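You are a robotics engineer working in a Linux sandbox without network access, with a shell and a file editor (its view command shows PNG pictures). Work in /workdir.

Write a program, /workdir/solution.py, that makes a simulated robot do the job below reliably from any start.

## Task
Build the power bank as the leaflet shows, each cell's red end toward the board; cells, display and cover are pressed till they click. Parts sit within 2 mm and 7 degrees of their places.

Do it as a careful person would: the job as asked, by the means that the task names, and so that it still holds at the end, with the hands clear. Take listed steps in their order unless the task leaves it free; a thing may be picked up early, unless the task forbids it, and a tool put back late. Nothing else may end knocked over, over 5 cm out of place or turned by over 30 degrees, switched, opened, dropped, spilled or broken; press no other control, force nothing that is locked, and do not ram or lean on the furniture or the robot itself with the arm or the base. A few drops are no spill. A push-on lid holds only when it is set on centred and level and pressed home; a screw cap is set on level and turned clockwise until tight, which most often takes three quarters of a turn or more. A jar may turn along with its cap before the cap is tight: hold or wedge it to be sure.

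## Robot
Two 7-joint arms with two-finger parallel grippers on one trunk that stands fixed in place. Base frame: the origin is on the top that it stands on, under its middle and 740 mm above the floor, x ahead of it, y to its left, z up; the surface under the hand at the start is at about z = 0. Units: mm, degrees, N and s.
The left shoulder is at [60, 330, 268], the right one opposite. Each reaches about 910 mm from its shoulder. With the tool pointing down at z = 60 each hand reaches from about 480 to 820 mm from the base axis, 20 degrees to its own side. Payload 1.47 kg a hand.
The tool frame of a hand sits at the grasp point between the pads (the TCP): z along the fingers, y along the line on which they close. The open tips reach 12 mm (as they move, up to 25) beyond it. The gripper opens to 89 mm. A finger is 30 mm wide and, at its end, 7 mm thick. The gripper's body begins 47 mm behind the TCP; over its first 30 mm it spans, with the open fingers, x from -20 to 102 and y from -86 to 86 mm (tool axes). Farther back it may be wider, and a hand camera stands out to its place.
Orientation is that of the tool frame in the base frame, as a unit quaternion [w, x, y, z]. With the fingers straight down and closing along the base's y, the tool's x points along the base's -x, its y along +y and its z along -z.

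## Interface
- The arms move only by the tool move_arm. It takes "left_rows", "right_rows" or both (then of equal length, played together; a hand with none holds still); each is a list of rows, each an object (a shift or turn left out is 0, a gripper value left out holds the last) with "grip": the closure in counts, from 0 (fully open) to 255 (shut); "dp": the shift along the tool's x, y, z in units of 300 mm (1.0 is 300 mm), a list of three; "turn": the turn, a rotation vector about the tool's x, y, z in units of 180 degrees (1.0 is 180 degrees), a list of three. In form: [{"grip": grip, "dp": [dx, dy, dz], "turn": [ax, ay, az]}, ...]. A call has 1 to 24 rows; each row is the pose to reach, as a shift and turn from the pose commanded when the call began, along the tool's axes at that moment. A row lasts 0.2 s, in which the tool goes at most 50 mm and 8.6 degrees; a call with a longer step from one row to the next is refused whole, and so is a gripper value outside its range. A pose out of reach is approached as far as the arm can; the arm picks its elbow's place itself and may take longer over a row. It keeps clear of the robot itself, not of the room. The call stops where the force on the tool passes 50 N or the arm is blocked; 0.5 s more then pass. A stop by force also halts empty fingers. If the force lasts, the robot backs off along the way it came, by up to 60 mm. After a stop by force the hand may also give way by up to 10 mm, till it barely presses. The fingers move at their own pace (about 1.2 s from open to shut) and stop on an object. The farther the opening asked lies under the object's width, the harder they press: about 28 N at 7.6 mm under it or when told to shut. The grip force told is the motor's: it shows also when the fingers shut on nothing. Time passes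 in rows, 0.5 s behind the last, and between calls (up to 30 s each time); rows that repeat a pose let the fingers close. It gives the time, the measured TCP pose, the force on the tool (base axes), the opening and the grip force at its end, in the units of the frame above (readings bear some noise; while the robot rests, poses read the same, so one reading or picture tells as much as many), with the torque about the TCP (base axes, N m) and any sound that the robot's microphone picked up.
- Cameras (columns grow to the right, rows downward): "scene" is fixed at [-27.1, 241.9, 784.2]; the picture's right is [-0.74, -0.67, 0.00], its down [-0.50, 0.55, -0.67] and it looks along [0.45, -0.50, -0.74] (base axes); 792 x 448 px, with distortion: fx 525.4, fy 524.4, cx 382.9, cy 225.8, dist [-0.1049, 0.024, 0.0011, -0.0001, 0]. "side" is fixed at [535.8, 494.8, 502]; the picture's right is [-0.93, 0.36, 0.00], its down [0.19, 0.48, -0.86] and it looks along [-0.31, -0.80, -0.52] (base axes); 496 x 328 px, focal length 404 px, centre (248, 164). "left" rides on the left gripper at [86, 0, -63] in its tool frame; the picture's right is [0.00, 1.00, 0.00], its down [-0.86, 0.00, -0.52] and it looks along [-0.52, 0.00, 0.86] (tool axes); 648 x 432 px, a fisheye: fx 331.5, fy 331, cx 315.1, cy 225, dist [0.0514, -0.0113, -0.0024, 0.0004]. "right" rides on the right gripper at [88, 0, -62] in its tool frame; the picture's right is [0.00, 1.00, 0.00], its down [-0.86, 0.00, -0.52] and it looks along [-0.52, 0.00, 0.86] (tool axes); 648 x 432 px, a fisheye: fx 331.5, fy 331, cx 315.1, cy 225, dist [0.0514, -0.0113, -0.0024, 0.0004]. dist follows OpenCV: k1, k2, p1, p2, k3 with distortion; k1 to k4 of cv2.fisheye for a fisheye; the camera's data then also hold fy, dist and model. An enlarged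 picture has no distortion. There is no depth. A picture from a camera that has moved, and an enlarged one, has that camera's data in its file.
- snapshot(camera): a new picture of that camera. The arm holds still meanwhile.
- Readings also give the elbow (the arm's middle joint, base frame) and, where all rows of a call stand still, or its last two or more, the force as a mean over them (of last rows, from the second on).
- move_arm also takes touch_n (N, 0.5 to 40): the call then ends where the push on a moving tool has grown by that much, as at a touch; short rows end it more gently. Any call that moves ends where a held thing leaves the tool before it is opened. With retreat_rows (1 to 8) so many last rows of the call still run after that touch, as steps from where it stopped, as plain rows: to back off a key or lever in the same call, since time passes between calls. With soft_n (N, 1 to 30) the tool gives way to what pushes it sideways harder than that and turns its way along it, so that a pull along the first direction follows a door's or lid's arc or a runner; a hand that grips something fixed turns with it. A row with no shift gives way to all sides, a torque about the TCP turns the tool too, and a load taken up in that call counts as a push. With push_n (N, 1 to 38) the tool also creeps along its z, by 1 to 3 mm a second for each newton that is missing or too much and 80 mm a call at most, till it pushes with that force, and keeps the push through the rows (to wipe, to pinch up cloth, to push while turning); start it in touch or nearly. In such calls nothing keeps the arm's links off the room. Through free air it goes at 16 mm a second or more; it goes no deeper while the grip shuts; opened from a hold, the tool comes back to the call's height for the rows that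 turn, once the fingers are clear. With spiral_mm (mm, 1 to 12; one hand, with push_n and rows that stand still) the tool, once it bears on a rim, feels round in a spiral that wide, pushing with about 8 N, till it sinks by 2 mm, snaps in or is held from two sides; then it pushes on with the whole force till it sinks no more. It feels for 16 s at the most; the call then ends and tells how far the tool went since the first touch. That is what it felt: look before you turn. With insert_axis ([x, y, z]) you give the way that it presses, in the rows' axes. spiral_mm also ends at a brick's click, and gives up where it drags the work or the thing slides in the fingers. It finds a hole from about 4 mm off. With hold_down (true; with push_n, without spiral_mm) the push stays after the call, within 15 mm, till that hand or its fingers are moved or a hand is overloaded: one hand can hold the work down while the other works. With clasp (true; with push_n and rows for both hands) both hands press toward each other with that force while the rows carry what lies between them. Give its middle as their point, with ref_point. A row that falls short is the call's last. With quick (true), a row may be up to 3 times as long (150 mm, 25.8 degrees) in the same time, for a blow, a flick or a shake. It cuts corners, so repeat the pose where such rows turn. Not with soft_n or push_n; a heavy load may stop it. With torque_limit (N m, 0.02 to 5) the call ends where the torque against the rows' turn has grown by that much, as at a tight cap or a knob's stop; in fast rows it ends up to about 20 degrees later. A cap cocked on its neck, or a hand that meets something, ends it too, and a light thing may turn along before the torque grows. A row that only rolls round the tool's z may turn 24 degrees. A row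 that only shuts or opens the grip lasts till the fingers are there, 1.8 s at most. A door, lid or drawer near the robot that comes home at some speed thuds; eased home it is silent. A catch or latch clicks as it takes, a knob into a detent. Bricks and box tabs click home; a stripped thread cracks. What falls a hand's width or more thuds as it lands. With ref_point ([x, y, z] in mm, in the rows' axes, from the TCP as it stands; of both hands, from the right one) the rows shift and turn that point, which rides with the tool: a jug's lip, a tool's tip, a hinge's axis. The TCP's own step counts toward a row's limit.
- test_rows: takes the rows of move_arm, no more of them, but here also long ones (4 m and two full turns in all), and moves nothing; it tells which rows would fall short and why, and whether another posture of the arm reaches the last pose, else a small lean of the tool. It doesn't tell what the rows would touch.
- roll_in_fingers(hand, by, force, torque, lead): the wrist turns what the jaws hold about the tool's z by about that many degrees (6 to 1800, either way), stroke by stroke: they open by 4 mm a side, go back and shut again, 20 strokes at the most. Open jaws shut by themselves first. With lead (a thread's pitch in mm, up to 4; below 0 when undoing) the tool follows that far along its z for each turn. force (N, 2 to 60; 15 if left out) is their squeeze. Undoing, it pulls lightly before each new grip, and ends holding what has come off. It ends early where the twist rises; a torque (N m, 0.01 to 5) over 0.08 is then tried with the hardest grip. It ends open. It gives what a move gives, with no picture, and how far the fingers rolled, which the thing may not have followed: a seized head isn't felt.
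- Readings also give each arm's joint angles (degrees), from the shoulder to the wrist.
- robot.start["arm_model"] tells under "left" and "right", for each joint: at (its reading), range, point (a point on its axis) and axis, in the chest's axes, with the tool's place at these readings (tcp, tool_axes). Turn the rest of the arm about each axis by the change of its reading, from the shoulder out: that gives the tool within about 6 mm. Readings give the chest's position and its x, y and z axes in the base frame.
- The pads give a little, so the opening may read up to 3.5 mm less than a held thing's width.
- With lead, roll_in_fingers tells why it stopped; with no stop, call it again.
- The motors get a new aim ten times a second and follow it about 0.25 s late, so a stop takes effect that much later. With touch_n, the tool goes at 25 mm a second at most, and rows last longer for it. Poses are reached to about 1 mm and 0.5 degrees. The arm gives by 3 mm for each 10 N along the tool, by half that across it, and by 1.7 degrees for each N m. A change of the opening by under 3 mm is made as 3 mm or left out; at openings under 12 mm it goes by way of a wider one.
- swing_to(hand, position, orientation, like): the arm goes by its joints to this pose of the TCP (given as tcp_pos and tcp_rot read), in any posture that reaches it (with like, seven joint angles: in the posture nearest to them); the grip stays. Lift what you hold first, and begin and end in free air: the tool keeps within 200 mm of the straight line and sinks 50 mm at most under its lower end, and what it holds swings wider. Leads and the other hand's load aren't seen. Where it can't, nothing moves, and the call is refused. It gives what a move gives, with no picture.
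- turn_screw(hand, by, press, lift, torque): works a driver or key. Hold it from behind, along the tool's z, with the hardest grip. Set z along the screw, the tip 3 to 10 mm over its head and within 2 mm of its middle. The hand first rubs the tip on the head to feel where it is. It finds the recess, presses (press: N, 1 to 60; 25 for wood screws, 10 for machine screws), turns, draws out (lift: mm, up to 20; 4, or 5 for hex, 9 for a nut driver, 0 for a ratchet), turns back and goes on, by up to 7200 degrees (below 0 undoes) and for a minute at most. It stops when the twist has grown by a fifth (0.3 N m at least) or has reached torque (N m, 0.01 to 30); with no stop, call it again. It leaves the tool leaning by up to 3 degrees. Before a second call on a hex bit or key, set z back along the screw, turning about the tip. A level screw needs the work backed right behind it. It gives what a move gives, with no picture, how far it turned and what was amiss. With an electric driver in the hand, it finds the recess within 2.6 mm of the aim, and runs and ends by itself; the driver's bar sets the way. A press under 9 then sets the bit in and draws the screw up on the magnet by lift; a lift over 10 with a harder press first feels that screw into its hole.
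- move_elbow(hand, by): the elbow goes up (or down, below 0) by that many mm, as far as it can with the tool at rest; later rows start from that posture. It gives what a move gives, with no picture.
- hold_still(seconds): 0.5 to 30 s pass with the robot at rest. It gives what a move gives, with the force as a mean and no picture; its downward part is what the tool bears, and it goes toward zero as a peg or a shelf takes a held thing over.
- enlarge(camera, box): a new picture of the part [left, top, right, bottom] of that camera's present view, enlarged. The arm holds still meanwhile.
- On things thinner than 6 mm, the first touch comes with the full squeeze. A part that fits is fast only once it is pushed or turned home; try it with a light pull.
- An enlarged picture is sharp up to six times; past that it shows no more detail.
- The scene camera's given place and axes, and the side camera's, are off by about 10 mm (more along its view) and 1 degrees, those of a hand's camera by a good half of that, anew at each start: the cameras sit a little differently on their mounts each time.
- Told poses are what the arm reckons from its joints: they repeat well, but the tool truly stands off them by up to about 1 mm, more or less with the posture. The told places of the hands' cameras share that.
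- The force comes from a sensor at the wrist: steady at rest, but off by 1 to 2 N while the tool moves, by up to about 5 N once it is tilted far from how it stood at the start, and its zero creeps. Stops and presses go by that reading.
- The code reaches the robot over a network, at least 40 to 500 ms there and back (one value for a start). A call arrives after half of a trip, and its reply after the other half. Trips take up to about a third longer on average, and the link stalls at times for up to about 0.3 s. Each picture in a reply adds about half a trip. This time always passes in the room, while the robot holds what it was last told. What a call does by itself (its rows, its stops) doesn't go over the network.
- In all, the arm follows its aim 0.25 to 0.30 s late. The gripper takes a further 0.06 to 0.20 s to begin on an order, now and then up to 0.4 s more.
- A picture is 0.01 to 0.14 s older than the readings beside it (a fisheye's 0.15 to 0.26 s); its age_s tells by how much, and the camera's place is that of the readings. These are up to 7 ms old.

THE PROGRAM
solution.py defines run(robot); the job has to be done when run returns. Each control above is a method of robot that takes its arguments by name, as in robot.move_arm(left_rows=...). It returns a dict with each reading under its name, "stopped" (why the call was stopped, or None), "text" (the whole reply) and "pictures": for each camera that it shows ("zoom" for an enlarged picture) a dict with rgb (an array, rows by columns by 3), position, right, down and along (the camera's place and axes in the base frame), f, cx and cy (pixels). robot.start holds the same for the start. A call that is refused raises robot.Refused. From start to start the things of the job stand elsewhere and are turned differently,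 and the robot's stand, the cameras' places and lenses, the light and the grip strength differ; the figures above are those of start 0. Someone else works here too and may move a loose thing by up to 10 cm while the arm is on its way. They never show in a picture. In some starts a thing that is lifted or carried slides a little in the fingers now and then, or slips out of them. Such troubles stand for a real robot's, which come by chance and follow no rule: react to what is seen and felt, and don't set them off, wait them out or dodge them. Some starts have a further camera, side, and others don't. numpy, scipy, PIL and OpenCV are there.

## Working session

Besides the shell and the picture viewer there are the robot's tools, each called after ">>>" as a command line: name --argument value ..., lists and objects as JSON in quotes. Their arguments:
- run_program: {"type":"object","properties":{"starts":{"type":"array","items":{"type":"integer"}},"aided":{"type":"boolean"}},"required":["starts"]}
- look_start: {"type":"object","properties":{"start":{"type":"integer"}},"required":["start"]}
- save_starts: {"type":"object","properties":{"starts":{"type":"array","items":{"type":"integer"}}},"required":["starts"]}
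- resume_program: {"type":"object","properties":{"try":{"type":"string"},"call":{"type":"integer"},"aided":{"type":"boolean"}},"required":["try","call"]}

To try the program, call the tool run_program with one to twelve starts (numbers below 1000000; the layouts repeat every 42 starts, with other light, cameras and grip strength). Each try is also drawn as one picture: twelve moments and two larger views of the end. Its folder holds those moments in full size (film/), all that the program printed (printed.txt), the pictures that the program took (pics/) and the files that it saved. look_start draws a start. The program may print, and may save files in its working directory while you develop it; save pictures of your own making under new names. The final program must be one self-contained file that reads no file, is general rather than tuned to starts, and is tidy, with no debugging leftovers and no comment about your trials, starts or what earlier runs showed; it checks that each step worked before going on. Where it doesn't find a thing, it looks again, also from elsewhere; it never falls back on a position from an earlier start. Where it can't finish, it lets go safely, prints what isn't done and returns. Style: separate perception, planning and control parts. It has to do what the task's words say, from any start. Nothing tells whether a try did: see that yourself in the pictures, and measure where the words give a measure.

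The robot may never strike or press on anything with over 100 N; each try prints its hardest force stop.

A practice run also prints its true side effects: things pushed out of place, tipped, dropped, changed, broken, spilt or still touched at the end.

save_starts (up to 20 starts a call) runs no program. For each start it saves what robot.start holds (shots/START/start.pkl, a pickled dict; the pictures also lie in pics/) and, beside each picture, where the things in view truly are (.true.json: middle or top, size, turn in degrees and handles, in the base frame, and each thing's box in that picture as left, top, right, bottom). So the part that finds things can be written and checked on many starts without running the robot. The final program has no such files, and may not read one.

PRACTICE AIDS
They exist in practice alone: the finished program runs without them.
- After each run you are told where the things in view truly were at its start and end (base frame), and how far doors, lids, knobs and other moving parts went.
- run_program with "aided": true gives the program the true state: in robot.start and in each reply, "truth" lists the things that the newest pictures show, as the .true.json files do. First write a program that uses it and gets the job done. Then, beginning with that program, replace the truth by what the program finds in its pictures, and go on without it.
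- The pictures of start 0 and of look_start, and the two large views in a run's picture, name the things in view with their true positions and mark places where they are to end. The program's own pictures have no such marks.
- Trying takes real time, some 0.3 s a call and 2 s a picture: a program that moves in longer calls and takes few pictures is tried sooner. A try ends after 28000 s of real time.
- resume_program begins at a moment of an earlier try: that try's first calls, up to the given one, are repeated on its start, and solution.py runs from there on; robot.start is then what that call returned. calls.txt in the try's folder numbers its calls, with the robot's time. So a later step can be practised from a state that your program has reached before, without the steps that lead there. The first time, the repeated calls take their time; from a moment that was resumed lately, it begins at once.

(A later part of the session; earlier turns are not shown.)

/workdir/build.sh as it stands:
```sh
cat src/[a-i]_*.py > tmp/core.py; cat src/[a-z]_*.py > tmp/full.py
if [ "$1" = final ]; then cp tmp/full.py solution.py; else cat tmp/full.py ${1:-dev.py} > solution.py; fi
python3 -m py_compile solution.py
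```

```bash
cd /workdir && cat src/f_arm.py src/g_plan.py; cat dev.py tmp/dev_s.py
```

```text
# ======================================================================== planning

class Arm:
    """Kinematics of one arm. Joint angles come in batches, one posture a row."""

    def __init__(self, start, side):
        model = start['arm_model'][side]
        chest = pose(start['chest position'], np.array(start['chest axes']).T)
        points, axes = apply(chest, model['point']), unit(model['axis']) @ chest[:3, :3].T
        tool = chest @ pose(model['tcp'], Rotation.from_matrix(np.array(model['tool_axes']).T).as_matrix())
        self.limits = np.array(model['range'], float)
        self._set_chain(points, axes, tool)
        links = self.links(-np.array([model['at']], float))[0]
        self._set_chain(np.array([apply(link, p) for link, p in zip(links, points)]),
                        np.array([link[:3, :3] @ a for link, a in zip(links, axes)]), links[6] @ tool)
        self.shoulder = self.points[0]
        self.signs = np.sign(self.axes[:, 1] + self.axes[:, 2])

    def _set_chain(self, points, axes, tool):
        self.points, self.axes, self.tool = points, axes, tool
        self._twists = np.zeros((7, 4, 4))
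        for twist, p, (x, y, z) in zip(self._twists, points, axes):
            twist[:3, :3] = (0, -z, y), (z, 0, -x), (-y, x, 0)
            twist[:3, 3] = -twist[:3, :3] @ p
        self._squares = self._twists @ self._twists

    def links(self, angles):
        """How each link has moved from where it is when all joints read zero."""
        a = np.radians(angles)[..., None, None]
        result = np.eye(4) + np.sin(a) * self._twists + (1 - np.cos(a)) * self._squares
        for joint in range(1, 7):
            result[:, joint] = result[:, joint - 1] @ result[:, joint]
        return result

    def tools(self, angles):
        return self.links(angles)[:, 6] @ self.tool

    def step(self, angles, targets, damping=1e-4):
        """One least joint step toward the tool poses, as the arm takes it; and the gaps before it."""
        links = self.links(angles)
        tools = links[:, 6] @ self.tool
        axes = np.einsum('njab,jb->nja', links[..., :3, :3], self.axes)
        points = np.einsum('njab,jb->nja', links[..., :3, :3], self.points) + links[..., :3, 3]
        slopes = np.concatenate([np.cross(axes, tools[:, None, :3, 3] - points) / 300, axes], axis=2)
        turns = Rotation.from_matrix(targets[:, :3, :3] @ tools[:, :3, :3].transpose(0, 2, 1)).as_rotvec()
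        gaps = np.c_[(targets[:, :3, 3] - tools[:, :3, 3]) / 300, turns]
        normal = slopes.transpose(0, 2, 1) @ slopes + damping * np.eye(6)
        change = np.degrees(slopes @ np.linalg.solve(normal, gaps[..., None]))[..., 0]
        change *= 30 / np.maximum(np.abs(change).max(axis=1, keepdims=True), 30)
        return angles + change, 300 * np.linalg.norm(gaps, axis=1)

    def solve(self, seeds, targets, rounds=25):
        """Postures near the seeds that reach the tool poses, and which of them do."""
        angles = np.array(seeds, float)
        targets = np.broadcast_to(targets, (len(angles), 4, 4))
        for _ in range(rounds):
            angles, gaps = self.step(angles, targets, 2e-3)
            angles[:, ::2] = wrap(angles[:, ::2])
        return angles, gaps < 0.5

    def room_to_limits(self, angles):
        return np.minimum(angles - self.limits[:, 0], self.limits[:, 1] - angles).min(axis=-1)

    def follow(self, angles, paths, slack=0.0):
        """The postures along paths of tool poses (path, step, 4, 4), and which paths the arm can keep to."""
        postures, kept = np.empty((*paths.shape[:2], 7)), np.ones(len(paths), bool)
        angles = np.broadcast_to(angles, (len(paths), 7))
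        for index in range(paths.shape[1]):
            after, gaps = self.step(self.step(angles, paths[:, index])[0], paths[:, index])
            kept &= (gaps < 7 + slack) & (np.abs(after - angles).max(axis=1) < 22 + slack)
            postures[:, index] = angles = after
        return postures, kept


def spheres_along(a, b, radius, count):
    return np.c_[np.linspace(a, b, count), np.full(count, radius)]


# Spheres round the links, by link, from the shoulder with all joints at zero.
LINK_SPHERES = {0: spheres_along((0, 0, -250), (0, 0, 0), 54, 7),
                1: np.r_[spheres_along((0, 65, 0), (0, 65, 130), 52, 4), [(0, 0, 170, 50)]],
                2: spheres_along((10, 0, 220), (52, 0, 293), 52, 2),
                3: np.r_[spheres_along((52, -70, 293), (0, -65, 370), 52, 2), [(-25, -20, 430, 52)]],
                4: [(-25, 0, 500, 46), (-25, -35, 570, 44), (-25, -35, 635, 42)],
                5: [(-25, 0, 635, 42), (-63, 0, 645, 46), (-101, 0, 635, 46), (-101, 0, 690, 42)]}
DOWN = np.diag([-1.0, 1.0, -1.0])
OPEN = 89.0
CARRY = 22.0           # how far over its place a part is lifted or brought
APPROACH = (37, 22)    # how far before a grip the hand lines up with it, and begins to feel its way


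def tip_reach(width):
    """How far the finger tips reach beyond the TCP; they swing on an arc."""
    return np.sqrt(55 ** 2 - (width / 2 - 9) ** 2) - 30.05


def hand_spheres(width):
    """Points on the fingers and spheres round the rest of the hand, in the tool frame."""
    half, tip = width / 2, tip_reach(width)
    one_side = [(x, half + y, tip + z, 0) for x in np.linspace(-15, 15, 5) for y, z in ((0, 0), (7, 0))]
    one_side += [(x, half + y, tip - z, 0) for z, thickness in ((5.5, 10), (11, 13), (17, 13), (23, 13))
                 for x in (-15, 15) for y in (0, thickness)]
    one_side += [(x, half + 13, tip - z, 0) for x, z in ((0, 11), (-15, 30), (0, 30), (15, 30))]
    one_side += [(0, half + 17, tip - 48, 17), (0, 39 + 0.37 * width, -36 - 0.33 * width, 18),
                 (0, 24, -72, 33), (0, 10, -115, 39), (95, 11, -66, 15)]
    middle = [(0, 0, -172, 55), (-40, 0, -94, 26), (-40, 0, -112, 26), (94, 0, -83, 24), (62, 0, -105, 20)]
    return np.r_[one_side, np.multiply(one_side, (1, -1, 1, 1)), middle]


def course_of(tool):
    """A tool pose as position, heading and lean (about the base's x and y), which blend well."""
    axis = np.cross((0, 0, -1), tool[:3, 2])
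    lean = unit(axis) * np.degrees(np.arctan2(np.linalg.norm(axis), -tool[2, 2]))
    return np.r_[tool[:3, 3], yaw_of(rotvec(-lean) @ tool[:3, :3] @ DOWN), lean[:2]]


def poses_of(courses):
    courses = np.atleast_2d(courses)
    result = np.tile(np.eye(4), (len(courses), 1, 1))
    result[:, :3, :3] = rotvec(courses[:, [4, 5, 3]] * (1, 1, 0)) @ rotvec(courses[:, [3]] * (0, 0, 1)) @ DOWN
    result[:, :3, 3] = courses[:, :3]
    return result


def path_through(courses, stride=30.0, turn=7.0):
    """Tool poses, one a row, from the first course through the others."""
    steps = [courses[0]]
    for a, b in zip(courses[:-1], courses[1:]):
        count = max(np.linalg.norm((b - a)[:3]) / stride, np.linalg.norm((b - a)[3:]) / turn)
        steps.extend(np.linspace(a, b, int(np.ceil(count - 1e-3)) + 1)[1:])
    return poses_of(np.array(steps))


def courses_through(*tools):
    """The courses of tool poses, each reached from the last by the shorter turn."""
    courses = np.array([course_of(tool) for tool in tools])
    courses[:, 3] = np.unwrap(courses[:, 3], period=360)
    return courses


def straight_path(start, goal, stride=30.0):
    return path_through(courses_through(start, goal), stride)


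@dataclass(eq=False)
class Load:
    """What moves with the tool: the fingers' opening and perhaps a part, placed in the tool frame."""
    width: float
    shape: Shape = None
    place: np.ndarray = None

    def spheres(self):
        points = np.zeros((0, 3)) if self.shape is None else apply(self.place, self.shape.outline())
        return np.r_[hand_spheres(self.width), np.c_[points, np.zeros(len(points))]]


class Room:
    """The bench with its walls, the robot's own stand, the resting arm and the leaflet."""
    SIDE_WALL = -500.0

    def __init__(self, own_base, other_base):
        self.own_base, self.other_base = own_base[:2], other_base[:2]
        self.leaflet = None

    def gap(self, points):
        """Distance of points from all that stands fast, but for the table top and the arm in use."""
        x, y, z = np.moveaxis(points, -1, 0)
        gaps = [y - self.SIDE_WALL - 3,
                np.maximum(np.hypot(x, y) - 62, z - 80),
                box_distance(points, np.eye(4), (-92, -36, 72), (92, 36, 122)),
                segment_distance(points, (0, 0, 110), (-170, 0, 820)) - 28,
                np.linalg.norm(points[..., :2] - self.other_base, axis=-1) - 125,
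                np.maximum(self.other_base[1] - 45 - y, 320 - z)]
        if self.leaflet is None:
            return np.min([*gaps, np.maximum(415 - x, 415 - x + (z - 10) * 0.73) * 0.8, 575 - x], axis=0)
        back_wall = self.leaflet.pose[0, 3] + Leaflet.high[1] - 45 * (z > 240)
        return np.min([*gaps, self.leaflet.gap(points) - 4, back_wall - x], axis=0)

    def base_gap(self, points):
        """Distance of points from the flange of the arm in use."""
        return np.maximum(np.linalg.norm(points[..., :2] - self.own_base, axis=-1) - 68, points[..., 2] - 18)

    def guard_gap(self, points):
        """Distance of points from the room that the arm keeps free round its own foot."""
        return segment_distance(points - np.r_[self.own_base, 0], (16.5, 0, 57), (16.5, 0, 81)) - 71


@dataclass
class Move:
    """One move of a plan: through free air, or straight."""
    goal: np.ndarray
    load: Load
    things: tuple = ()
    free: bool = False


@dataclass
class Beginning:
    """The posture from which a plan begins, and whether the arm has to swing into it first."""
    angles: np.ndarray
    tool: np.ndarray
    swing: bool = False


class Planner:
    """Finds ways on which the arm, the hand and what it holds stay clear of everything."""
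    HUB = np.array([335.0, -50.0, 100.0])
    VIAS = ((330, -150), (360, -280), (270, -120), (420, -400), (450, -220))
    SWIVELS = (15, -20, 50, -55, 85)
    JOINT_MARGINS = (7, 7, 7, 4, 7, 7, 8)

    def __init__(self, arm, room):
        self.arm, self.room = arm, room
        self.owners = np.array([link for link, group in LINK_SPHERES.items() for _ in group])
        spheres = np.concatenate(list(LINK_SPHERES.values()))
        self.centres, self.radii = spheres[:, :3] + arm.shoulder, spheres[:, 3]
        # At the hub the arm can change its posture while the hand stays nearly in place.
        hub = poses_of(np.r_[self.HUB, 180 + self.bearing(self.HUB), 0, 0])
        self.hub = hub[0]
        self.hub_postures = [arm.solve(self.seeds(hub, swivel), hub)[0][0] for swivel in self.SWIVELS]

    def bearing(self, points):
        away = np.asarray(points)[..., :2] - self.arm.shoulder[:2]
        return np.degrees(np.arctan2(away[..., 1], away[..., 0]))

    # ---- clearances; each is a margin that must not fall below zero

    def hand_margins(self, tools, load, things):
        """Margins of the hand's spheres at tool poses (..., 4, 4), and their places."""
        spheres = load.spheres()
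        points = spheres[:, :3] @ np.swapaxes(tools[..., :3, :3], -1, -2) + tools[..., None, :3, 3]
        gaps = np.minimum(self.room.gap(points), self.room.base_gap(points))
        hand = np.arange(len(spheres)) < len(hand_spheres(load.width))
        gaps = np.where(hand, np.minimum(gaps, self.room.guard_gap(points)), gaps)
        low = hand & (points[..., 2] - spheres[:, 3] < 60)
        if low.any():
            near = points[low]
            gaps[low] = np.min([gaps[low], near[:, 2] - 1.2, *(thing.gap(near) - 0.8 for thing in things)], axis=0)
        return gaps - spheres[:, 3] + 8 * ~hand, points

    def margins(self, postures, load, things, slack=0.0):
        """Margins of the hand, the links and the joints in postures (n, 7); the hand gets little of the slack."""
        links = self.arm.links(postures)
        hand, points = self.hand_margins(links[:, 6] @ self.arm.tool, load, things)
        moved = links[:, self.owners]
        centres = np.einsum('nsab,sb->nsa', moved[..., :3, :3], self.centres) + moved[..., :3, 3]
        walls = (self.room.gap(centres) - self.radii - np.where(self.owners <= 3, 22, 8))[:, self.owners > 0]
        inner, outer = self.owners <= 1, self.owners >= 4
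        ends = np.concatenate([points, centres[:, outer]], axis=1)
        sizes = np.r_[load.spheres()[:, 3] + 12, self.radii[outer] + np.where(self.owners[outer] == 4, 28, 12)]
        own = np.min([np.linalg.norm(ends - centre[:, None], axis=-1) - radius for centre, radius
                      in zip(centres[:, inner].swapaxes(0, 1), self.radii[inner])], axis=0) - sizes
        joints = np.minimum(postures - self.arm.limits[:, 0], self.arm.limits[:, 1] - postures) - self.JOINT_MARGINS
        # With the upper arm upright and the elbow bent sideways, the arm's choice can't be foreseen.
        singular = np.hypot(postures[:, [1]], np.abs(postures[:, [2]]) - 90) - 16
        return np.concatenate([hand + slack / 4, *(part + slack for part in (walls, own, joints, singular))], axis=1)

    def first_clear(self, angles, paths, load, things=(), slack=0.0):
        """The first of the paths that is clear and the posture at its end, or None.

        A margin that is short already at the start must not grow shorter."""
        length = max(map(len, paths))
        padded = np.array([path[np.minimum(np.arange(length), len(path) - 1)] for path in paths])
        postures, kept = self.arm.follow(angles, padded, slack)
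        kept &= self.arm.room_to_limits(postures).min(axis=1) > 0
        for path, along in zip(itertools.compress(paths, kept), postures[kept]):
            margins = self.margins(along[:len(path)], load, things, slack)
            if np.all(margins >= np.minimum(margins[0], 0) - 0.5):
                return path, along[-1]
        return None

    # ---- ways through free air

    def lifted(self, tool, load, height):
        spheres = load.spheres()
        lowest = np.min(apply(tool, spheres[:, :3])[:, 2] - spheres[:, 3])
        return course_of(raised(tool, max(0.0, height - lowest)))

    def way(self, angles, start, goal, load, things, slack=0.0):
        """A clear path to the goal: up, across (straight or by the middle of the bench), down."""
        height = max([32.0, *(thing.top + 9 for thing in things)])
        begin, end = course_of(start), course_of(goal)
        a, b = self.lifted(start, load, height), self.lifted(goal, load, height)
        # Where the arm has no room to rise straight up, it rises away from its foot or toward the hub.
        asides = (0, 0), 45 * unit(a[:2] - self.arm.shoulder[:2]), 45 * unit(self.HUB[:2] - a[:2])
        rise = self.first_clear(angles, [path_through([begin, a + np.r_[aside, 0, 0, 0, 0]]) for aside in asides],
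                                load, things, slack)
        if rise is None:
            return None
        a[:2] = rise[0][-1, :2, 3]
        short = wrap(b[3] - a[3])
        direct, detours = [], [[] for _ in self.VIAS]
        for turn in (short, short - np.copysign(360, short)):
            b[3] = end[3] = a[3] + turn
            direct.append([begin, a, b.copy(), end.copy()])
            for paths, via in zip(detours, self.VIAS):
                for turned, leaned in itertools.product(((0.5, 0.5), (0, 1), (1, 1), (0, 0)), (0, 1)):
                    middle = [np.r_[via, max(a[2], b[2]), a[3] + share * turn, leaned * near[4:]]
                              for share, near in zip(turned, (a, b))]
                    paths.append([begin, a, *middle, b.copy(), end.copy()])
        for group in (direct, *detours):
            paths = [self.kept_high(path_through(courses), load, height, start, goal) for courses in group]
            found = self.first_clear(angles, paths, load, things, slack)
            if found:
                return found
        return None

    @staticmethod
    def kept_high(path, load, height, start, goal):
        """The path raised wherever a turn of the hand would dip its load, but for over its two ends."""
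        spheres = load.spheres()
        lowest = np.min(path[:, 2, :3] @ spheres[:, :3].T + path[:, 2, 3:] - spheres[:, 3], axis=1)
        away = np.min([np.abs(path - end)[:, :2].max(axis=(1, 2)) for end in (start, goal)], axis=0) > 1e-3
        path[:, 2, 3] += away * np.maximum(height - lowest, 0)
        return path

    def path_for(self, angles, start, move, slack=0.0):
        if move.free:
            return self.way(angles, start, move.goal, move.load, move.things, slack)
        return self.first_clear(angles, [straight_path(start, move.goal, 12.0)], move.load, move.things, slack)

    def rehearse(self, angles, start, moves, slack=0.0):
        """The posture after these moves, made one after the other; None if the arm can't make them."""
        for move in moves:
            found = self.path_for(angles, start, move, slack)
            if found is None:
                return None
            angles, start = found[1], move.goal
        return angles

    # ---- postures

    def seeds(self, tools, swivel):
        """Rough postures for tool poses, with the elbow swung round by so much."""
        bearing = self.bearing(tools[:, :3, 3])
        heading = np.degrees(np.arctan2(-tools[:, 1, 0], -tools[:, 0, 0]))
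        angles = np.tile([0.0, 0, swivel, 130, 0, 50, 0], (len(tools), 1))
        angles[:, 0], angles[:, 6] = bearing - swivel, wrap(180 + bearing - heading)
        return angles * self.arm.signs

    def reachable(self, tools, load):
        """For each tool pose and swivel: whether a clear posture reaches it."""
        result = np.zeros((len(tools), len(self.SWIVELS)), bool)
        for index, swivel in enumerate(self.SWIVELS):
            angles, reached = self.arm.solve(self.seeds(tools, swivel), tools)
            result[:, index] = reached & (self.margins(angles, load, ()).min(axis=1) >= 0)
        return result

    def way_out(self, here, move, slack):
        """A posture with the elbow swung round and the tool a little higher, from which a move can be made."""
        tool = raised(here.tool, 30)
        seeds = here.angles + np.outer((30, -30, 55, -55), (-1, 0, 1, 0, 0, 0, 0)) * self.arm.signs
        for angles in itertools.compress(*self.arm.solve(seeds, tool)):
            margins = self.margins(np.linspace(here.angles, angles, 15), move.load, move.things, slack)
            if (20 < np.abs(angles - here.angles).max() < 90 and np.all(margins >= np.minimum(margins[0], 0) - 0.5)
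                    and self.path_for(angles, tool, move)):
                return Beginning(angles, tool, True)
        return None

    def beginnings(self, here, swivels):
        """Where a plan may begin: as the arm stands, or at the hub in one of the given swivels."""
        return [here, *(Beginning(angles, self.hub, True) for angles in itertools.compress(self.hub_postures, swivels))]

    def first_possible(self, here, moves):
        """The beginning and the index of the first of these moves that can be made, else None."""
        swivels = [self.reachable(move.goal[None], move.load)[0] for move in moves]
        for stay in (True, False):
            for index, move in enumerate(moves):
                for begin in self.beginnings(here, swivels[index]) if swivels[index].any() else ():
                    if begin.swing != stay and self.path_for(begin.angles, begin.tool, move):
                        return begin, index
        return None


# ---- development logging
import pickle, time, traceback, sys
np.set_printoptions(precision=1, suppress=True, linewidth=200)
LOG, FITS, CALLS = open('log.txt', 'w'), [], [0, -1]
def log(*a): print(*a, file=LOG, flush=True)
def ps(p): return '(%.1f %.1f %.1f | %.1f %.1f %.1f)' % (*p[:3, 3], *Rotation.from_matrix(p[:3, :3]).as_euler('xyz', degrees=True))
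_print = print
def print(*a, **k):
    _print(*a, **k)
    if not k: _print('!!', *a, file=LOG, flush=True)
class Spy:
    def __init__(s, r): s.r, s.start, s.Refused = r, r.start, r.Refused
    def __getattr__(s, n):
        def f(**k):
            CALLS[0] += 1; CALLS[1] += n in ('snapshot', 'enlarge')
            r = getattr(s.r, n)(**k)
            if n in ('move_arm', 'swing_to', 'hold_still'):
                rows = k.get('right_rows') or []
                log('  #%d %s' % (CALLS[0], n), len(rows), {a: b for a, b in k.items() if a.endswith('_n')}, 'grip %s' % rows[0]['grip'] if rows and 'grip' in rows[0] else '',
                    np.array(r['right_tcp_pos']), 'w', r['right_width'], 'F', np.array(r['right_wrist_force']), r.get('heard') or '', (r['stopped'] or '')[:75].replace('(right hand): the force on the tool changed by as much as was asked','TOUCH')[:60], np.round(r['right_joint angles']).astype(int) if len(rows) > 8 or n == 'swing_to' else '', k.get('like', '') and np.round(k['like']))
            return r
        return f
SCOUT, _si = [], Scout.__init__
def _init(s, p): _si(s, p); SCOUT.append(s)
Scout.__init__ = _init
_hv = Hand._view
def _view(self, picture):
    v = _hv(self, picture); v.call, v.tool, v.width = CALLS[1], self.pose, self.width
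    v.meta = {k: x for k, x in picture.items() if k != 'rgb'}
    if v.model: log('  snapshot p%d' % v.call, ps(self.pose))
    return v
Hand._view = _view
_locate = locate
def locate(view, shape, guess, span, turn, spread=None, axis=2):
    f = _locate(view, shape, guess, span, turn, spread, axis); who = sys._getframe(1).f_code.co_name; who = sys._getframe(3).f_code.co_name if who == 'plainest' else who
    if view is not None:
        FITS.append(dict(content=[(s.name, p) for s, p in SCOUT[0].built], call=view.call, meta=view.meta, tool=view.tool, width=view.width, error=view.camera.error.copy(), blockers=view.blockers, shape=shape.name, variant=(*Board.fallen, *Display.fallen, shape).index(shape),
                         guess=guess, span=span, turn=turn, spread=spread, axis=axis, pose=f.pose, q=f.quality, n=f.count, who=who))
    log('  fit p%s %s %s span %d q %.2f n %d' % (getattr(view, 'call', None), who, shape.name, span, f.quality, f.count), ps(f.pose), 'd', difference(guess, f.pose))
    return f
_cal = calibrate
def calibrate(camera, sightings):
    r = _cal(camera, sightings); log('calibrated', len(sightings), np.round(camera.error, 2).tolist(), ps(r[0]), 'residual %.2f' % r[1]); return r
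def traced(cls, name, show=lambda s, a, r: ''):
    f = getattr(cls, name)
    def g(s, *a, **k):
        t = time.process_time(); log('>', name, *[x.name if isinstance(x, Shape) else x.shape.name + ps(x.pose) for x in a if isinstance(x, (Shape, Thing))])
        r = f(s, *a, **k); log('<', name, '%.1fs' % (time.process_time() - t), show(s, a, r)); return r
    setattr(cls, name, g)
traced(Builder, 'plan', lambda s, a, r: r and 'cost %.0f open %.1f swing %s %s' % (r.grip.cost, r.grip.opening, r.begin.swing, ps(r.grip.tool)))
for n in ('fetch', 'place', 'press_home', 'lay_down', 'shift'): traced(Builder, n)
traced(Scout, 'review')
traced(Scout, 'sweep', lambda s, a, r: 'leaflet %.2f %s' % (s.leaflet_score, s.planner.room.leaflet and ps(s.planner.room.leaflet.pose)))
_ro = Builder.rests_on
def rests_on(s, part, seat):
    r = _ro(s, part, seat); d = difference(s.scout.case.pose @ seat, part.pose)
    if np.linalg.norm(d[:3]) < 20: log('rests_on', part.shape.name, d, r)
    return r
Builder.rests_on = rests_on
_run = run
def run(robot):
    try: _run(Spy(robot))
    except Exception: print(traceback.format_exc()[-1500:])
    finally: pickle.dump(FITS, open('fits.pkl', 'wb')); _print('calls', CALLS[0], 'pictures', CALLS[1] + 1, 'cpu %.0f' % time.process_time())

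# ---- experiment: drop parts on the way, then let the builder recover
DROPS = dict(board=3, display=3, cell=1, cover=1)
RNG = np.random.default_rng(int(time.time() * 1000) % 100000)
STATE = dict(armed=False)
_close = Pilot.close_on
def close_on(s, thing, grip):
    _close(s, thing, grip)
    STATE['armed'] = DROPS.get(thing.shape.name, 0) > 0 and thing.shape in Scout.SHAPES
Pilot.close_on = close_on
_make = Pilot.make
def make(s, move):
    if not (s.held and move.free and STATE['armed']):
        return _make(s, move)
    STATE['armed'] = False; DROPS[s.held.shape.name] -= 1
    path = s.path_for(move); n = len(path) - 1
    k = int(RNG.integers(max(1, n // 4), max(2, n - 1)))
    while k > 20:
        s.follow(path[:11]); path = path[10:]; k -= 10
    h = s.hand
    steps = [difference(h.pose, g) for g in path[1:k + 3]]
    rows = [{'dp': (x[:3] / 300).tolist(), 'turn': (x[3:] / 180).tolist()} for x in steps]
    rows[min(k, len(rows)) - 1]['grip'] = int(255 * (1 - (s.held.width + 7) / OPEN))
    rows += [dict(dp=rows[-1]['dp'], turn=rows[-1]['turn'])] * 2
    h._rows(rows)
    log('EXP drop', s.held.shape.name, 'at row', k, 'of', n, ps(s.carried.pose))
    s.check_hold()
    _make(s, move)
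Pilot.make = make
Builder.PATIENCE = 22
```

```bash
cd /workdir && sh build.sh && tail -5 solution.py && cp -r src tmp/src_e60 && ls runs | tail -5
```

```text
_run = run
def run(robot):
    try: _run(Spy(robot))
    except Exception: print(traceback.format_exc()[-1500:])
    finally: pickle.dump(FITS, open('fits.pkl', 'wb')); _print('calls', CALLS[0], 'pictures', CALLS[1] + 1, 'cpu %.0f' % time.process_time())
038_start48
038_start49
038_start50
038_start52
038_start9
```

>>> run_program --starts '[45,46,47,49,51,53,54,55]'

```text
start 45: the program ran to its end; ended at 484 s after 327 calls; force stops 0; side effects: none; picture: runs/039_start45/film.png
truly, at the start (base frame, mm): power bank case middle [362.0, -138.0, 10.0], turned -90.0 degrees; charger board middle [345.0, 89.0, 14.0], turned -121.0 degrees; purple cell middle [489.0, -234.0, 12.0], turned -96.0 degrees; purple cell middle [443.0, -112.0, 12.0], turned 118.0 degrees; purple cell middle [296.0, -420.0, 9.0], turned 179.0 degrees; purple cell middle [454.0, -369.0, 12.0], turned 113.0 degrees; charge display middle [409.0, 52.0, 14.0], turned -121.0 degrees; power bank cover middle [208.0, -214.0, 7.0], turned 33.0 degrees; power bank leaflet middle [615.0, -128.0, 133.0], turned -90.0 degrees; small parts mat middle [375.0, 72.0, 5.0], turned -121.0 degrees; cell mat middle [399.0, -323.0, 4.0], turned -90.0 degrees; black work mat middle [404.0, -138.0, 2.0], turned -90.0 degrees; scrap tray middle [399.0, 213.0, 11.0], turned -90.0 degrees; orange phone leaflet middle [633.0, 398.0, 133.0], turned -90.0 degrees; phone cover middle [369.0, 398.0, 29.0], turned -90.0 degrees
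truly, at the end (base frame, mm): power bank case middle [365.0, -137.0, 9.0], turned -90.0 degrees; charger board middle [365.0, -66.0, 14.0], turned -90.0 degrees; purple cell middle [376.0, -117.0, 14.0], turned -90.0 degrees; purple cell middle [354.0, -116.0, 14.0], turned -90.0 degrees; purple cell middle [376.0, -188.0, 14.0], turned -91.0 degrees; purple cell middle [353.0, -187.0, 14.0], turned -91.0 degrees; charge display middle [365.0, -71.0, 19.0], turned -90.0 degrees; power bank cover middle [365.0, -137.0, 20.0], turned -90.0 degrees; black work mat middle [404.0, -138.0, 2.0], turned -90.0 degrees; small parts mat middle [375.0, 72.0, 5.0], turned -121.0 degrees; power bank leaflet middle [615.0, -128.0, 133.0], turned -90.0 degrees; scrap tray middle [399.0, 213.0, 11.0], turned -90.0 degrees; cell mat middle [399.0, -323.0, 4.0], turned -90.0 degrees; phone cover middle [369.0, 398.0, 29.0], turned -90.0 degrees; blue battery middle [429.0, 590.0, 14.0], turned -90.0 degrees; green parts mat middle [389.0, 590.0, 5.0], turned -90.0 degrees
display: there is no way to take the display
display: there is no way to take the display
cover: the fingers shut at 38 mm, not on the cover
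The power bank is built.
calls 327 pictures 97 cpu 49

start 46: the program ran to its end; ended at 399 s after 287 calls; force stops 0; side effects: none; picture: runs/039_start46/film.png
truly, at the start (base frame, mm): power bank case middle [313.0, -127.0, 10.0], turned -94.0 degrees; charger board middle [349.0, 44.0, 14.0], turned -87.0 degrees; purple cell middle [323.0, -261.0, 9.0], turned 172.0 degrees; purple cell middle [191.0, -84.0, 9.0], turned 13.0 degrees; purple cell middle [203.0, -156.0, 9.0], turned 85.0 degrees; purple cell middle [457.0, -117.0, 9.0], turned -101.0 degrees; charge display middle [423.0, 48.0, 14.0], turned -87.0 degrees; power bank cover middle [405.0, -132.0, 10.0], turned -94.0 degrees; power bank leaflet middle [595.0, -139.0, 133.0], turned -93.0 degrees; small parts mat middle [383.0, 46.0, 5.0], turned -87.0 degrees; cell mat middle [349.0, -323.0, 4.0], turned -90.0 degrees; black work mat middle [355.0, -129.0, 2.0], turned -94.0 degrees; scrap tray middle [349.0, 213.0, 11.0], turned -90.0 degrees
truly, at the end (base frame, mm): power bank case middle [315.0, -125.0, 9.0], turned -94.0 degrees; charger board middle [320.0, -53.0, 14.0], turned -94.0 degrees; purple cell middle [300.0, -174.0, 14.0], turned -94.0 degrees; purple cell middle [322.0, -175.0, 14.0], turned -95.0 degrees; purple cell middle [305.0, -103.0, 14.0], turned -94.0 degrees; purple cell middle [327.0, -104.0, 14.0], turned -94.0 degrees; charge display middle [319.0, -58.0, 19.0], turned -94.0 degrees; power bank cover middle [315.0, -125.0, 20.0], turned -94.0 degrees; black work mat middle [356.0, -129.0, 2.0], turned -94.0 degrees; small parts mat middle [383.0, 46.0, 5.0], turned -87.0 degrees; power bank leaflet middle [595.0, -139.0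, 133.0], turned -93.0 degrees; scrap tray middle [349.0, 213.0, 11.0], turned -90.0 degrees; cell mat middle [349.0, -323.0, 4.0], turned -90.0 degrees; phone cover middle [319.0, 398.0, 29.0], turned -90.0 degrees; orange phone leaflet middle [583.0, 398.0, 133.0], turned -90.0 degrees; blue battery middle [379.0, 590.0, 14.0], turned -90.0 degrees
cell: the cover is not seen where it was
The power bank is built.
calls 287 pictures 81 cpu 42

start 47: the program ran to its end; ended at 402 s after 291 calls; force stops 0; side effects: none; picture: runs/039_start47/film.png
truly, at the start (base frame, mm): power bank case middle [435.0, -197.0, 10.0], turned -19.0 degrees; charger board middle [387.0, 81.0, 14.0], turned -99.0 degrees; purple cell middle [470.0, -44.0, 12.0], turned 156.0 degrees; purple cell middle [148.0, -394.0, 9.0], turned -45.0 degrees; purple cell middle [236.0, -290.0, 9.0], turned -68.0 degrees; purple cell middle [437.0, -393.0, 11.0], turned 52.0 degrees; charge display middle [460.0, 69.0, 14.0], turned -99.0 degrees; power bank cover middle [229.0, -149.0, 7.0], turned -96.0 degrees; cell mat middle [432.0, -334.0, 4.0], turned -99.0 degrees; small parts mat middle [420.0, 76.0, 5.0], turned -99.0 degrees; scrap tray middle [399.0, 213.0, 11.0], turned -90.0 degrees; black work mat middle [417.0, -133.0, 2.0], turned -88.0 degrees; power bank leaflet middle [652.0, -144.0, 133.0], turned -90.0 degrees; phone cover middle [369.0, 398.0, 29.0], turned -90.0 degrees
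truly, at the end (base frame, mm): power bank case middle [439.0, -196.0, 9.0], turned -20.0 degrees; charger board middle [372.0, -172.0, 14.0], turned -20.0 degrees; purple cell middle [416.0, -199.0, 14.0], turned -20.0 degrees; purple cell middle [490.0, -202.0, 14.0], turned -20.0 degrees; purple cell middle [423.0, -179.0, 14.0], turned -20.0 degrees; purple cell middle [483.0, -223.0, 14.0], turned -20.0 degrees; charge display middle [377.0, -173.0, 19.0], turned -18.0 degrees; power bank cover middle [439.0, -196.0, 20.0], turned -20.0 degrees; black work mat middle [417.0, -133.0, 2.0], turned -88.0 degrees; small parts mat middle [420.0, 76.0, 5.0], turned -99.0 degrees; scrap tray middle [399.0, 213.0, 11.0], turned -90.0 degrees; power bank leaflet middle [652.0, -144.0, 133.0], turned -90.0 degrees; cell mat middle [432.0, -334.0, 4.0], turned -99.0 degrees; phone cover middle [369.0, 398.0, 29.0], turned -90.0 degrees; blue battery middle [429.0, 590.0, 14.0], turned -90.0 degrees; green parts mat middle [389.0, 590.0, 5.0], turned -90.0 degrees
The power bank is built.
calls 291 pictures 75 cpu 49

start 49: the program ran to its end; ended at 356 s after 276 calls; force stops 0; side effects: none; picture: runs/039_start49/film.png
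truly, at the start (base frame, mm): power bank case middle [325.0, -150.0, 10.0], turned -89.0 degrees; charger board middle [249.0, 72.0, 14.0], turned -116.0 degrees; purple cell middle [233.0, -421.0, 9.0], turned -168.0 degrees; purple cell middle [109.0, -225.0, 9.0], turned 32.0 degrees; purple cell middle [430.0, -270.0, 12.0], turned -50.0 degrees; purple cell middle [197.0, -90.0, 9.0], turned 156.0 degrees; charge display middle [316.0, 40.0, 14.0], turned -116.0 degrees; power bank cover middle [417.0, -148.0, 10.0], turned -89.0 degrees; power bank leaflet middle [578.0, -109.0, 133.0], turned -90.0 degrees; black work mat middle [367.0, -149.0, 2.0], turned -89.0 degrees; cell mat middle [349.0, -323.0, 4.0], turned -90.0 degrees; small parts mat middle [280.0, 58.0, 5.0], turned -116.0 degrees; scrap tray middle [349.0, 213.0, 11.0], turned -90.0 degrees
truly, at the end (base frame, mm): power bank case middle [328.0, -147.0, 9.0], turned -89.0 degrees; charger board middle [326.0, -76.0, 14.0], turned -89.0 degrees; purple cell middle [340.0, -197.0, 14.0], turned -89.0 degrees; purple cell middle [318.0, -197.0, 14.0], turned -88.0 degrees; purple cell middle [338.0, -126.0, 14.0], turned -89.0 degrees; purple cell middle [316.0, -126.0, 14.0], turned -89.0 degrees; charge display middle [326.0, -80.0, 19.0], turned 90.0 degrees; power bank cover middle [328.0, -147.0, 20.0], turned -89.0 degrees; black work mat middle [368.0, -148.0, 2.0], turned -89.0 degrees; small parts mat middle [280.0, 58.0, 5.0], turned -116.0 degrees; power bank leaflet middle [578.0, -109.0, 133.0], turned -90.0 degrees; scrap tray middle [349.0, 213.0, 11.0], turned -90.0 degrees; cell mat middle [349.0, -323.0, 4.0], turned -90.0 degrees; phone cover middle [319.0, 398.0,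 29.0], turned -90.0 degrees; orange phone leaflet middle [583.0, 398.0, 133.0], turned -90.0 degrees; blue battery middle [379.0, 590.0, 14.0], turned -90.0 degrees
display: the display did not click
The power bank is built.
calls 276 pictures 76 cpu 36

start 51: the program ran to its end; ended at 468 s after 313 calls; force stops 0; side effects: none; picture: runs/039_start51/film.png
truly, at the start (base frame, mm): power bank case middle [262.0, -138.0, 10.0], turned -90.0 degrees; charger board middle [285.0, 35.0, 14.0], turned -84.0 degrees; purple cell middle [165.0, -72.0, 9.0], turned 159.0 degrees; purple cell middle [265.0, -421.0, 9.0], turned -166.0 degrees; purple cell middle [71.0, -202.0, 9.0], turned -46.0 degrees; purple cell middle [159.0, -157.0, 9.0], turned 130.0 degrees; charge display middle [358.0, 43.0, 14.0], turned -84.0 degrees; power bank cover middle [377.0, -137.0, 10.0], turned 104.0 degrees; power bank leaflet middle [542.0, -93.0, 133.0], turned -90.0 degrees; small parts mat middle [319.0, 39.0, 5.0], turned -84.0 degrees; black work mat middle [304.0, -138.0, 2.0], turned -90.0 degrees; cell mat middle [299.0, -323.0, 4.0], turned -90.0 degrees; scrap tray middle [299.0, 213.0, 11.0], turned -90.0 degrees
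truly, at the end (base frame, mm): power bank case middle [264.0, -137.0, 9.0], turned -90.0 degrees; charger board middle [265.0, -66.0, 14.0], turned -90.0 degrees; purple cell middle [253.0, -116.0, 14.0], turned -90.0 degrees; purple cell middle [253.0, -187.0, 14.0], turned -90.0 degrees; purple cell middle [275.0, -187.0, 14.0], turned -89.0 degrees; purple cell middle [276.0, -116.0, 14.0], turned -91.0 degrees; charge display middle [265.0, -70.0, 19.0], turned -90.0 degrees; power bank cover middle [264.0, -137.0, 20.0], turned -90.0 degrees; small parts mat middle [319.0, 39.0, 5.0], turned -84.0 degrees; black work mat middle [304.0, -138.0, 2.0], turned -90.0 degrees; power bank leaflet middle [542.0, -93.0, 133.0], turned -90.0 degrees; scrap tray middle [299.0, 213.0, 11.0], turned -90.0 degrees; cell mat middle [299.0, -323.0, 4.0], turned -90.0 degrees; orange phone leaflet middle [533.0, 398.0, 133.0], turned -90.0 degrees; phone cover middle [269.0, 398.0, 29.0], turned -90.0 degrees
cell: the cell is not seen where it was
The power bank is built.
calls 313 pictures 85 cpu 69

start 53: the program ran to its end; ended at 298 s after 235 calls; force stops 0; side effects: none; picture: runs/039_start53/film.png
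truly, at the start (base frame, mm): power bank case middle [350.0, -192.0, 10.0], turned 92.0 degrees; charger board middle [334.0, 93.0, 14.0], turned -88.0 degrees; purple cell middle [251.0, -169.0, 9.0], turned 104.0 degrees; purple cell middle [195.0, -64.0, 9.0], turned -134.0 degrees; purple cell middle [307.0, -420.0, 9.0], turned 55.0 degrees; purple cell middle [186.0, -177.0, 9.0], turned -155.0 degrees; charge display middle [408.0, 96.0, 14.0], turned -88.0 degrees; power bank cover middle [457.0, -136.0, 10.0], turned 71.0 degrees; power bank leaflet middle [647.0, -58.0, 133.0], turned -91.0 degrees; black work mat middle [414.0, -140.0, 2.0], turned -96.0 degrees; small parts mat middle [368.0, 94.0, 5.0], turned -88.0 degrees; cell mat middle [399.0, -323.0, 4.0], turned -90.0 degrees; scrap tray middle [399.0, 213.0, 11.0], turned -90.0 degrees
truly, at the end (base frame, mm): power bank case middle [352.0, -193.0, 10.0], turned 90.0 degrees; charger board middle [351.0, -264.0, 14.0], turned 90.0 degrees; purple cell middle [251.0, -169.0, 9.0], turned 104.0 degrees; purple cell middle [195.0, -64.0, 9.0], turned -134.0 degrees; purple cell middle [307.0, -420.0, 9.0], turned 55.0 degrees; purple cell middle [186.0, -177.0, 9.0], turned -155.0 degrees; charge display middle [359.0, -207.0, 9.0], turned 116.0 degrees; power bank cover middle [457.0, -136.0, 10.0], turned 71.0 degrees; black work mat middle [414.0, -140.0, 2.0], turned -96.0 degrees; small parts mat middle [368.0, 94.0, 5.0], turned -88.0 degrees; power bank leaflet middle [647.0, -58.0, 133.0], turned -91.0 degrees; scrap tray middle [399.0, 213.0, 11.0], turned -90.0 degrees; cell mat middle [399.0, -323.0, 4.0], turned -90.0 degrees; phone cover middle [369.0, 398.0, 29.0], turned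 -90.0 degrees; blue battery middle [429.0, 590.0, 14.0], turned -90.0 degrees; green parts mat middle [389.0, 590.0, 5.0], turned -90.0 degrees
board: the board slipped out of the fingers
board: the cell is not seen where it was
board: the cell is not seen where it was
display: the display slipped out of the fingers
display: there is no way to take the display
display: there is no way to take the display
display: there is no way to take the display
display: there is no way to take the display
display: there is no way to take the display
Not built in: display, cell, cell, cell, cell, cover
calls 235 pictures 104 cpu 53

start 54: the program ran to its end; ended at 390 s after 299 calls; force stops 0; side effects: none; picture: runs/039_start54/film.png
truly, at the start (base frame, mm): power bank case middle [380.0, -136.0, 10.0], turned -92.0 degrees; charger board middle [258.0, 72.0, 14.0], turned -107.0 degrees; purple cell middle [335.0, -452.0, 9.0], turned -161.0 degrees; purple cell middle [249.0, -189.0, 9.0], turned -166.0 degrees; purple cell middle [478.0, -419.0, 9.0], turned -141.0 degrees; purple cell middle [253.0, -322.0, 9.0], turned 60.0 degrees; charge display middle [329.0, 51.0, 14.0], turned -107.0 degrees; power bank cover middle [493.0, -146.0, 10.0], turned 101.0 degrees; power bank leaflet middle [656.0, -128.0, 133.0], turned -90.0 degrees; black work mat middle [422.0, -138.0, 2.0], turned -92.0 degrees; small parts mat middle [290.0, 63.0, 5.0], turned -107.0 degrees; cell mat middle [399.0, -323.0, 4.0], turned -90.0 degrees; scrap tray middle [399.0, 213.0, 11.0], turned -90.0 degrees
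truly, at the end (base frame, mm): power bank case middle [384.0, -134.0, 9.0], turned -92.0 degrees; charger board middle [386.0, -63.0, 14.0], turned -92.0 degrees; purple cell middle [393.0, -185.0, 14.0], turned -92.0 degrees; purple cell middle [373.0, -113.0, 14.0], turned -92.0 degrees; purple cell middle [371.0, -184.0, 14.0], turned -92.0 degrees; purple cell middle [396.0, -114.0, 14.0], turned -92.0 degrees; charge display middle [386.0, -67.0, 19.0], turned -92.0 degrees; power bank cover middle [384.0, -134.0, 20.0], turned -92.0 degrees; small parts mat middle [290.0, 63.0, 5.0], turned -107.0 degrees; black work mat middle [423.0, -137.0, 2.0], turned -92.0 degrees; scrap tray middle [399.0, 213.0, 11.0], turned -90.0 degrees; power bank leaflet middle [656.0, -128.0, 133.0], turned -90.0 degrees; cell mat middle [399.0, -323.0, 4.0], turned -90.0 degrees; phone cover middle [369.0, 398.0, 29.0], turned -90.0 degrees; blue battery middle [429.0, 590.0, 14.0], turned -90.0 degrees; green parts mat middle [389.0, 590.0, 5.0], turned -90.0 degrees
The power bank is built.
calls 299 pictures 79 cpu 43

start 55: the program ran to its end; ended at 415 s after 298 calls; force stops 0; side effects: none; picture: runs/039_start55/film.png
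truly, at the start (base frame, mm): power bank case middle [367.0, -131.0, 10.0], turned -89.0 degrees; charger board middle [398.0, 56.0, 14.0], turned -77.0 degrees; purple cell middle [535.0, -292.0, 9.0], turned -92.0 degrees; purple cell middle [293.0, -198.0, 11.0], turned -163.0 degrees; purple cell middle [238.0, -115.0, 9.0], turned 133.0 degrees; purple cell middle [402.0, -452.0, 9.0], turned 23.0 degrees; charge display middle [470.0, 73.0, 14.0], turned -77.0 degrees; power bank cover middle [459.0, -129.0, 10.0], turned -89.0 degrees; cell mat middle [399.0, -323.0, 4.0], turned -90.0 degrees; small parts mat middle [431.0, 64.0, 5.0], turned -77.0 degrees; power bank leaflet middle [645.0, -175.0, 133.0], turned -93.0 degrees; black work mat middle [409.0, -130.0, 2.0], turned -89.0 degrees; scrap tray middle [399.0, 213.0, 11.0], turned -90.0 degrees
truly, at the end (base frame, mm): power bank case middle [369.0, -131.0, 9.0], turned -89.0 degrees; charger board middle [368.0, -60.0, 14.0], turned -89.0 degrees; purple cell middle [382.0, -181.0, 14.0], turned -88.0 degrees; purple cell middle [358.0, -110.0, 14.0], turned -88.0 degrees; purple cell middle [380.0, -110.0, 14.0], turned -90.0 degrees; purple cell middle [359.0, -181.0, 14.0], turned -90.0 degrees; charge display middle [368.0, -64.0, 19.0], turned -89.0 degrees; power bank cover middle [369.0, -131.0, 20.0], turned -89.0 degrees; black work mat middle [409.0, -130.0, 2.0], turned -89.0 degrees; small parts mat middle [431.0, 64.0, 5.0], turned -77.0 degrees; scrap tray middle [399.0, 213.0, 11.0], turned -90.0 degrees; cell mat middle [399.0, -323.0, 4.0], turned -90.0 degrees; power bank leaflet middle [645.0, -175.0, 133.0], turned -93.0 degrees; phone cover middle [369.0, 398.0, 29.0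], turned -90.0 degrees; blue battery middle [429.0, 590.0, 14.0], turned -90.0 degrees; green parts mat middle [389.0, 590.0, 5.0], turned -90.0 degrees
The power bank is built.
calls 298 pictures 76 cpu 39
```

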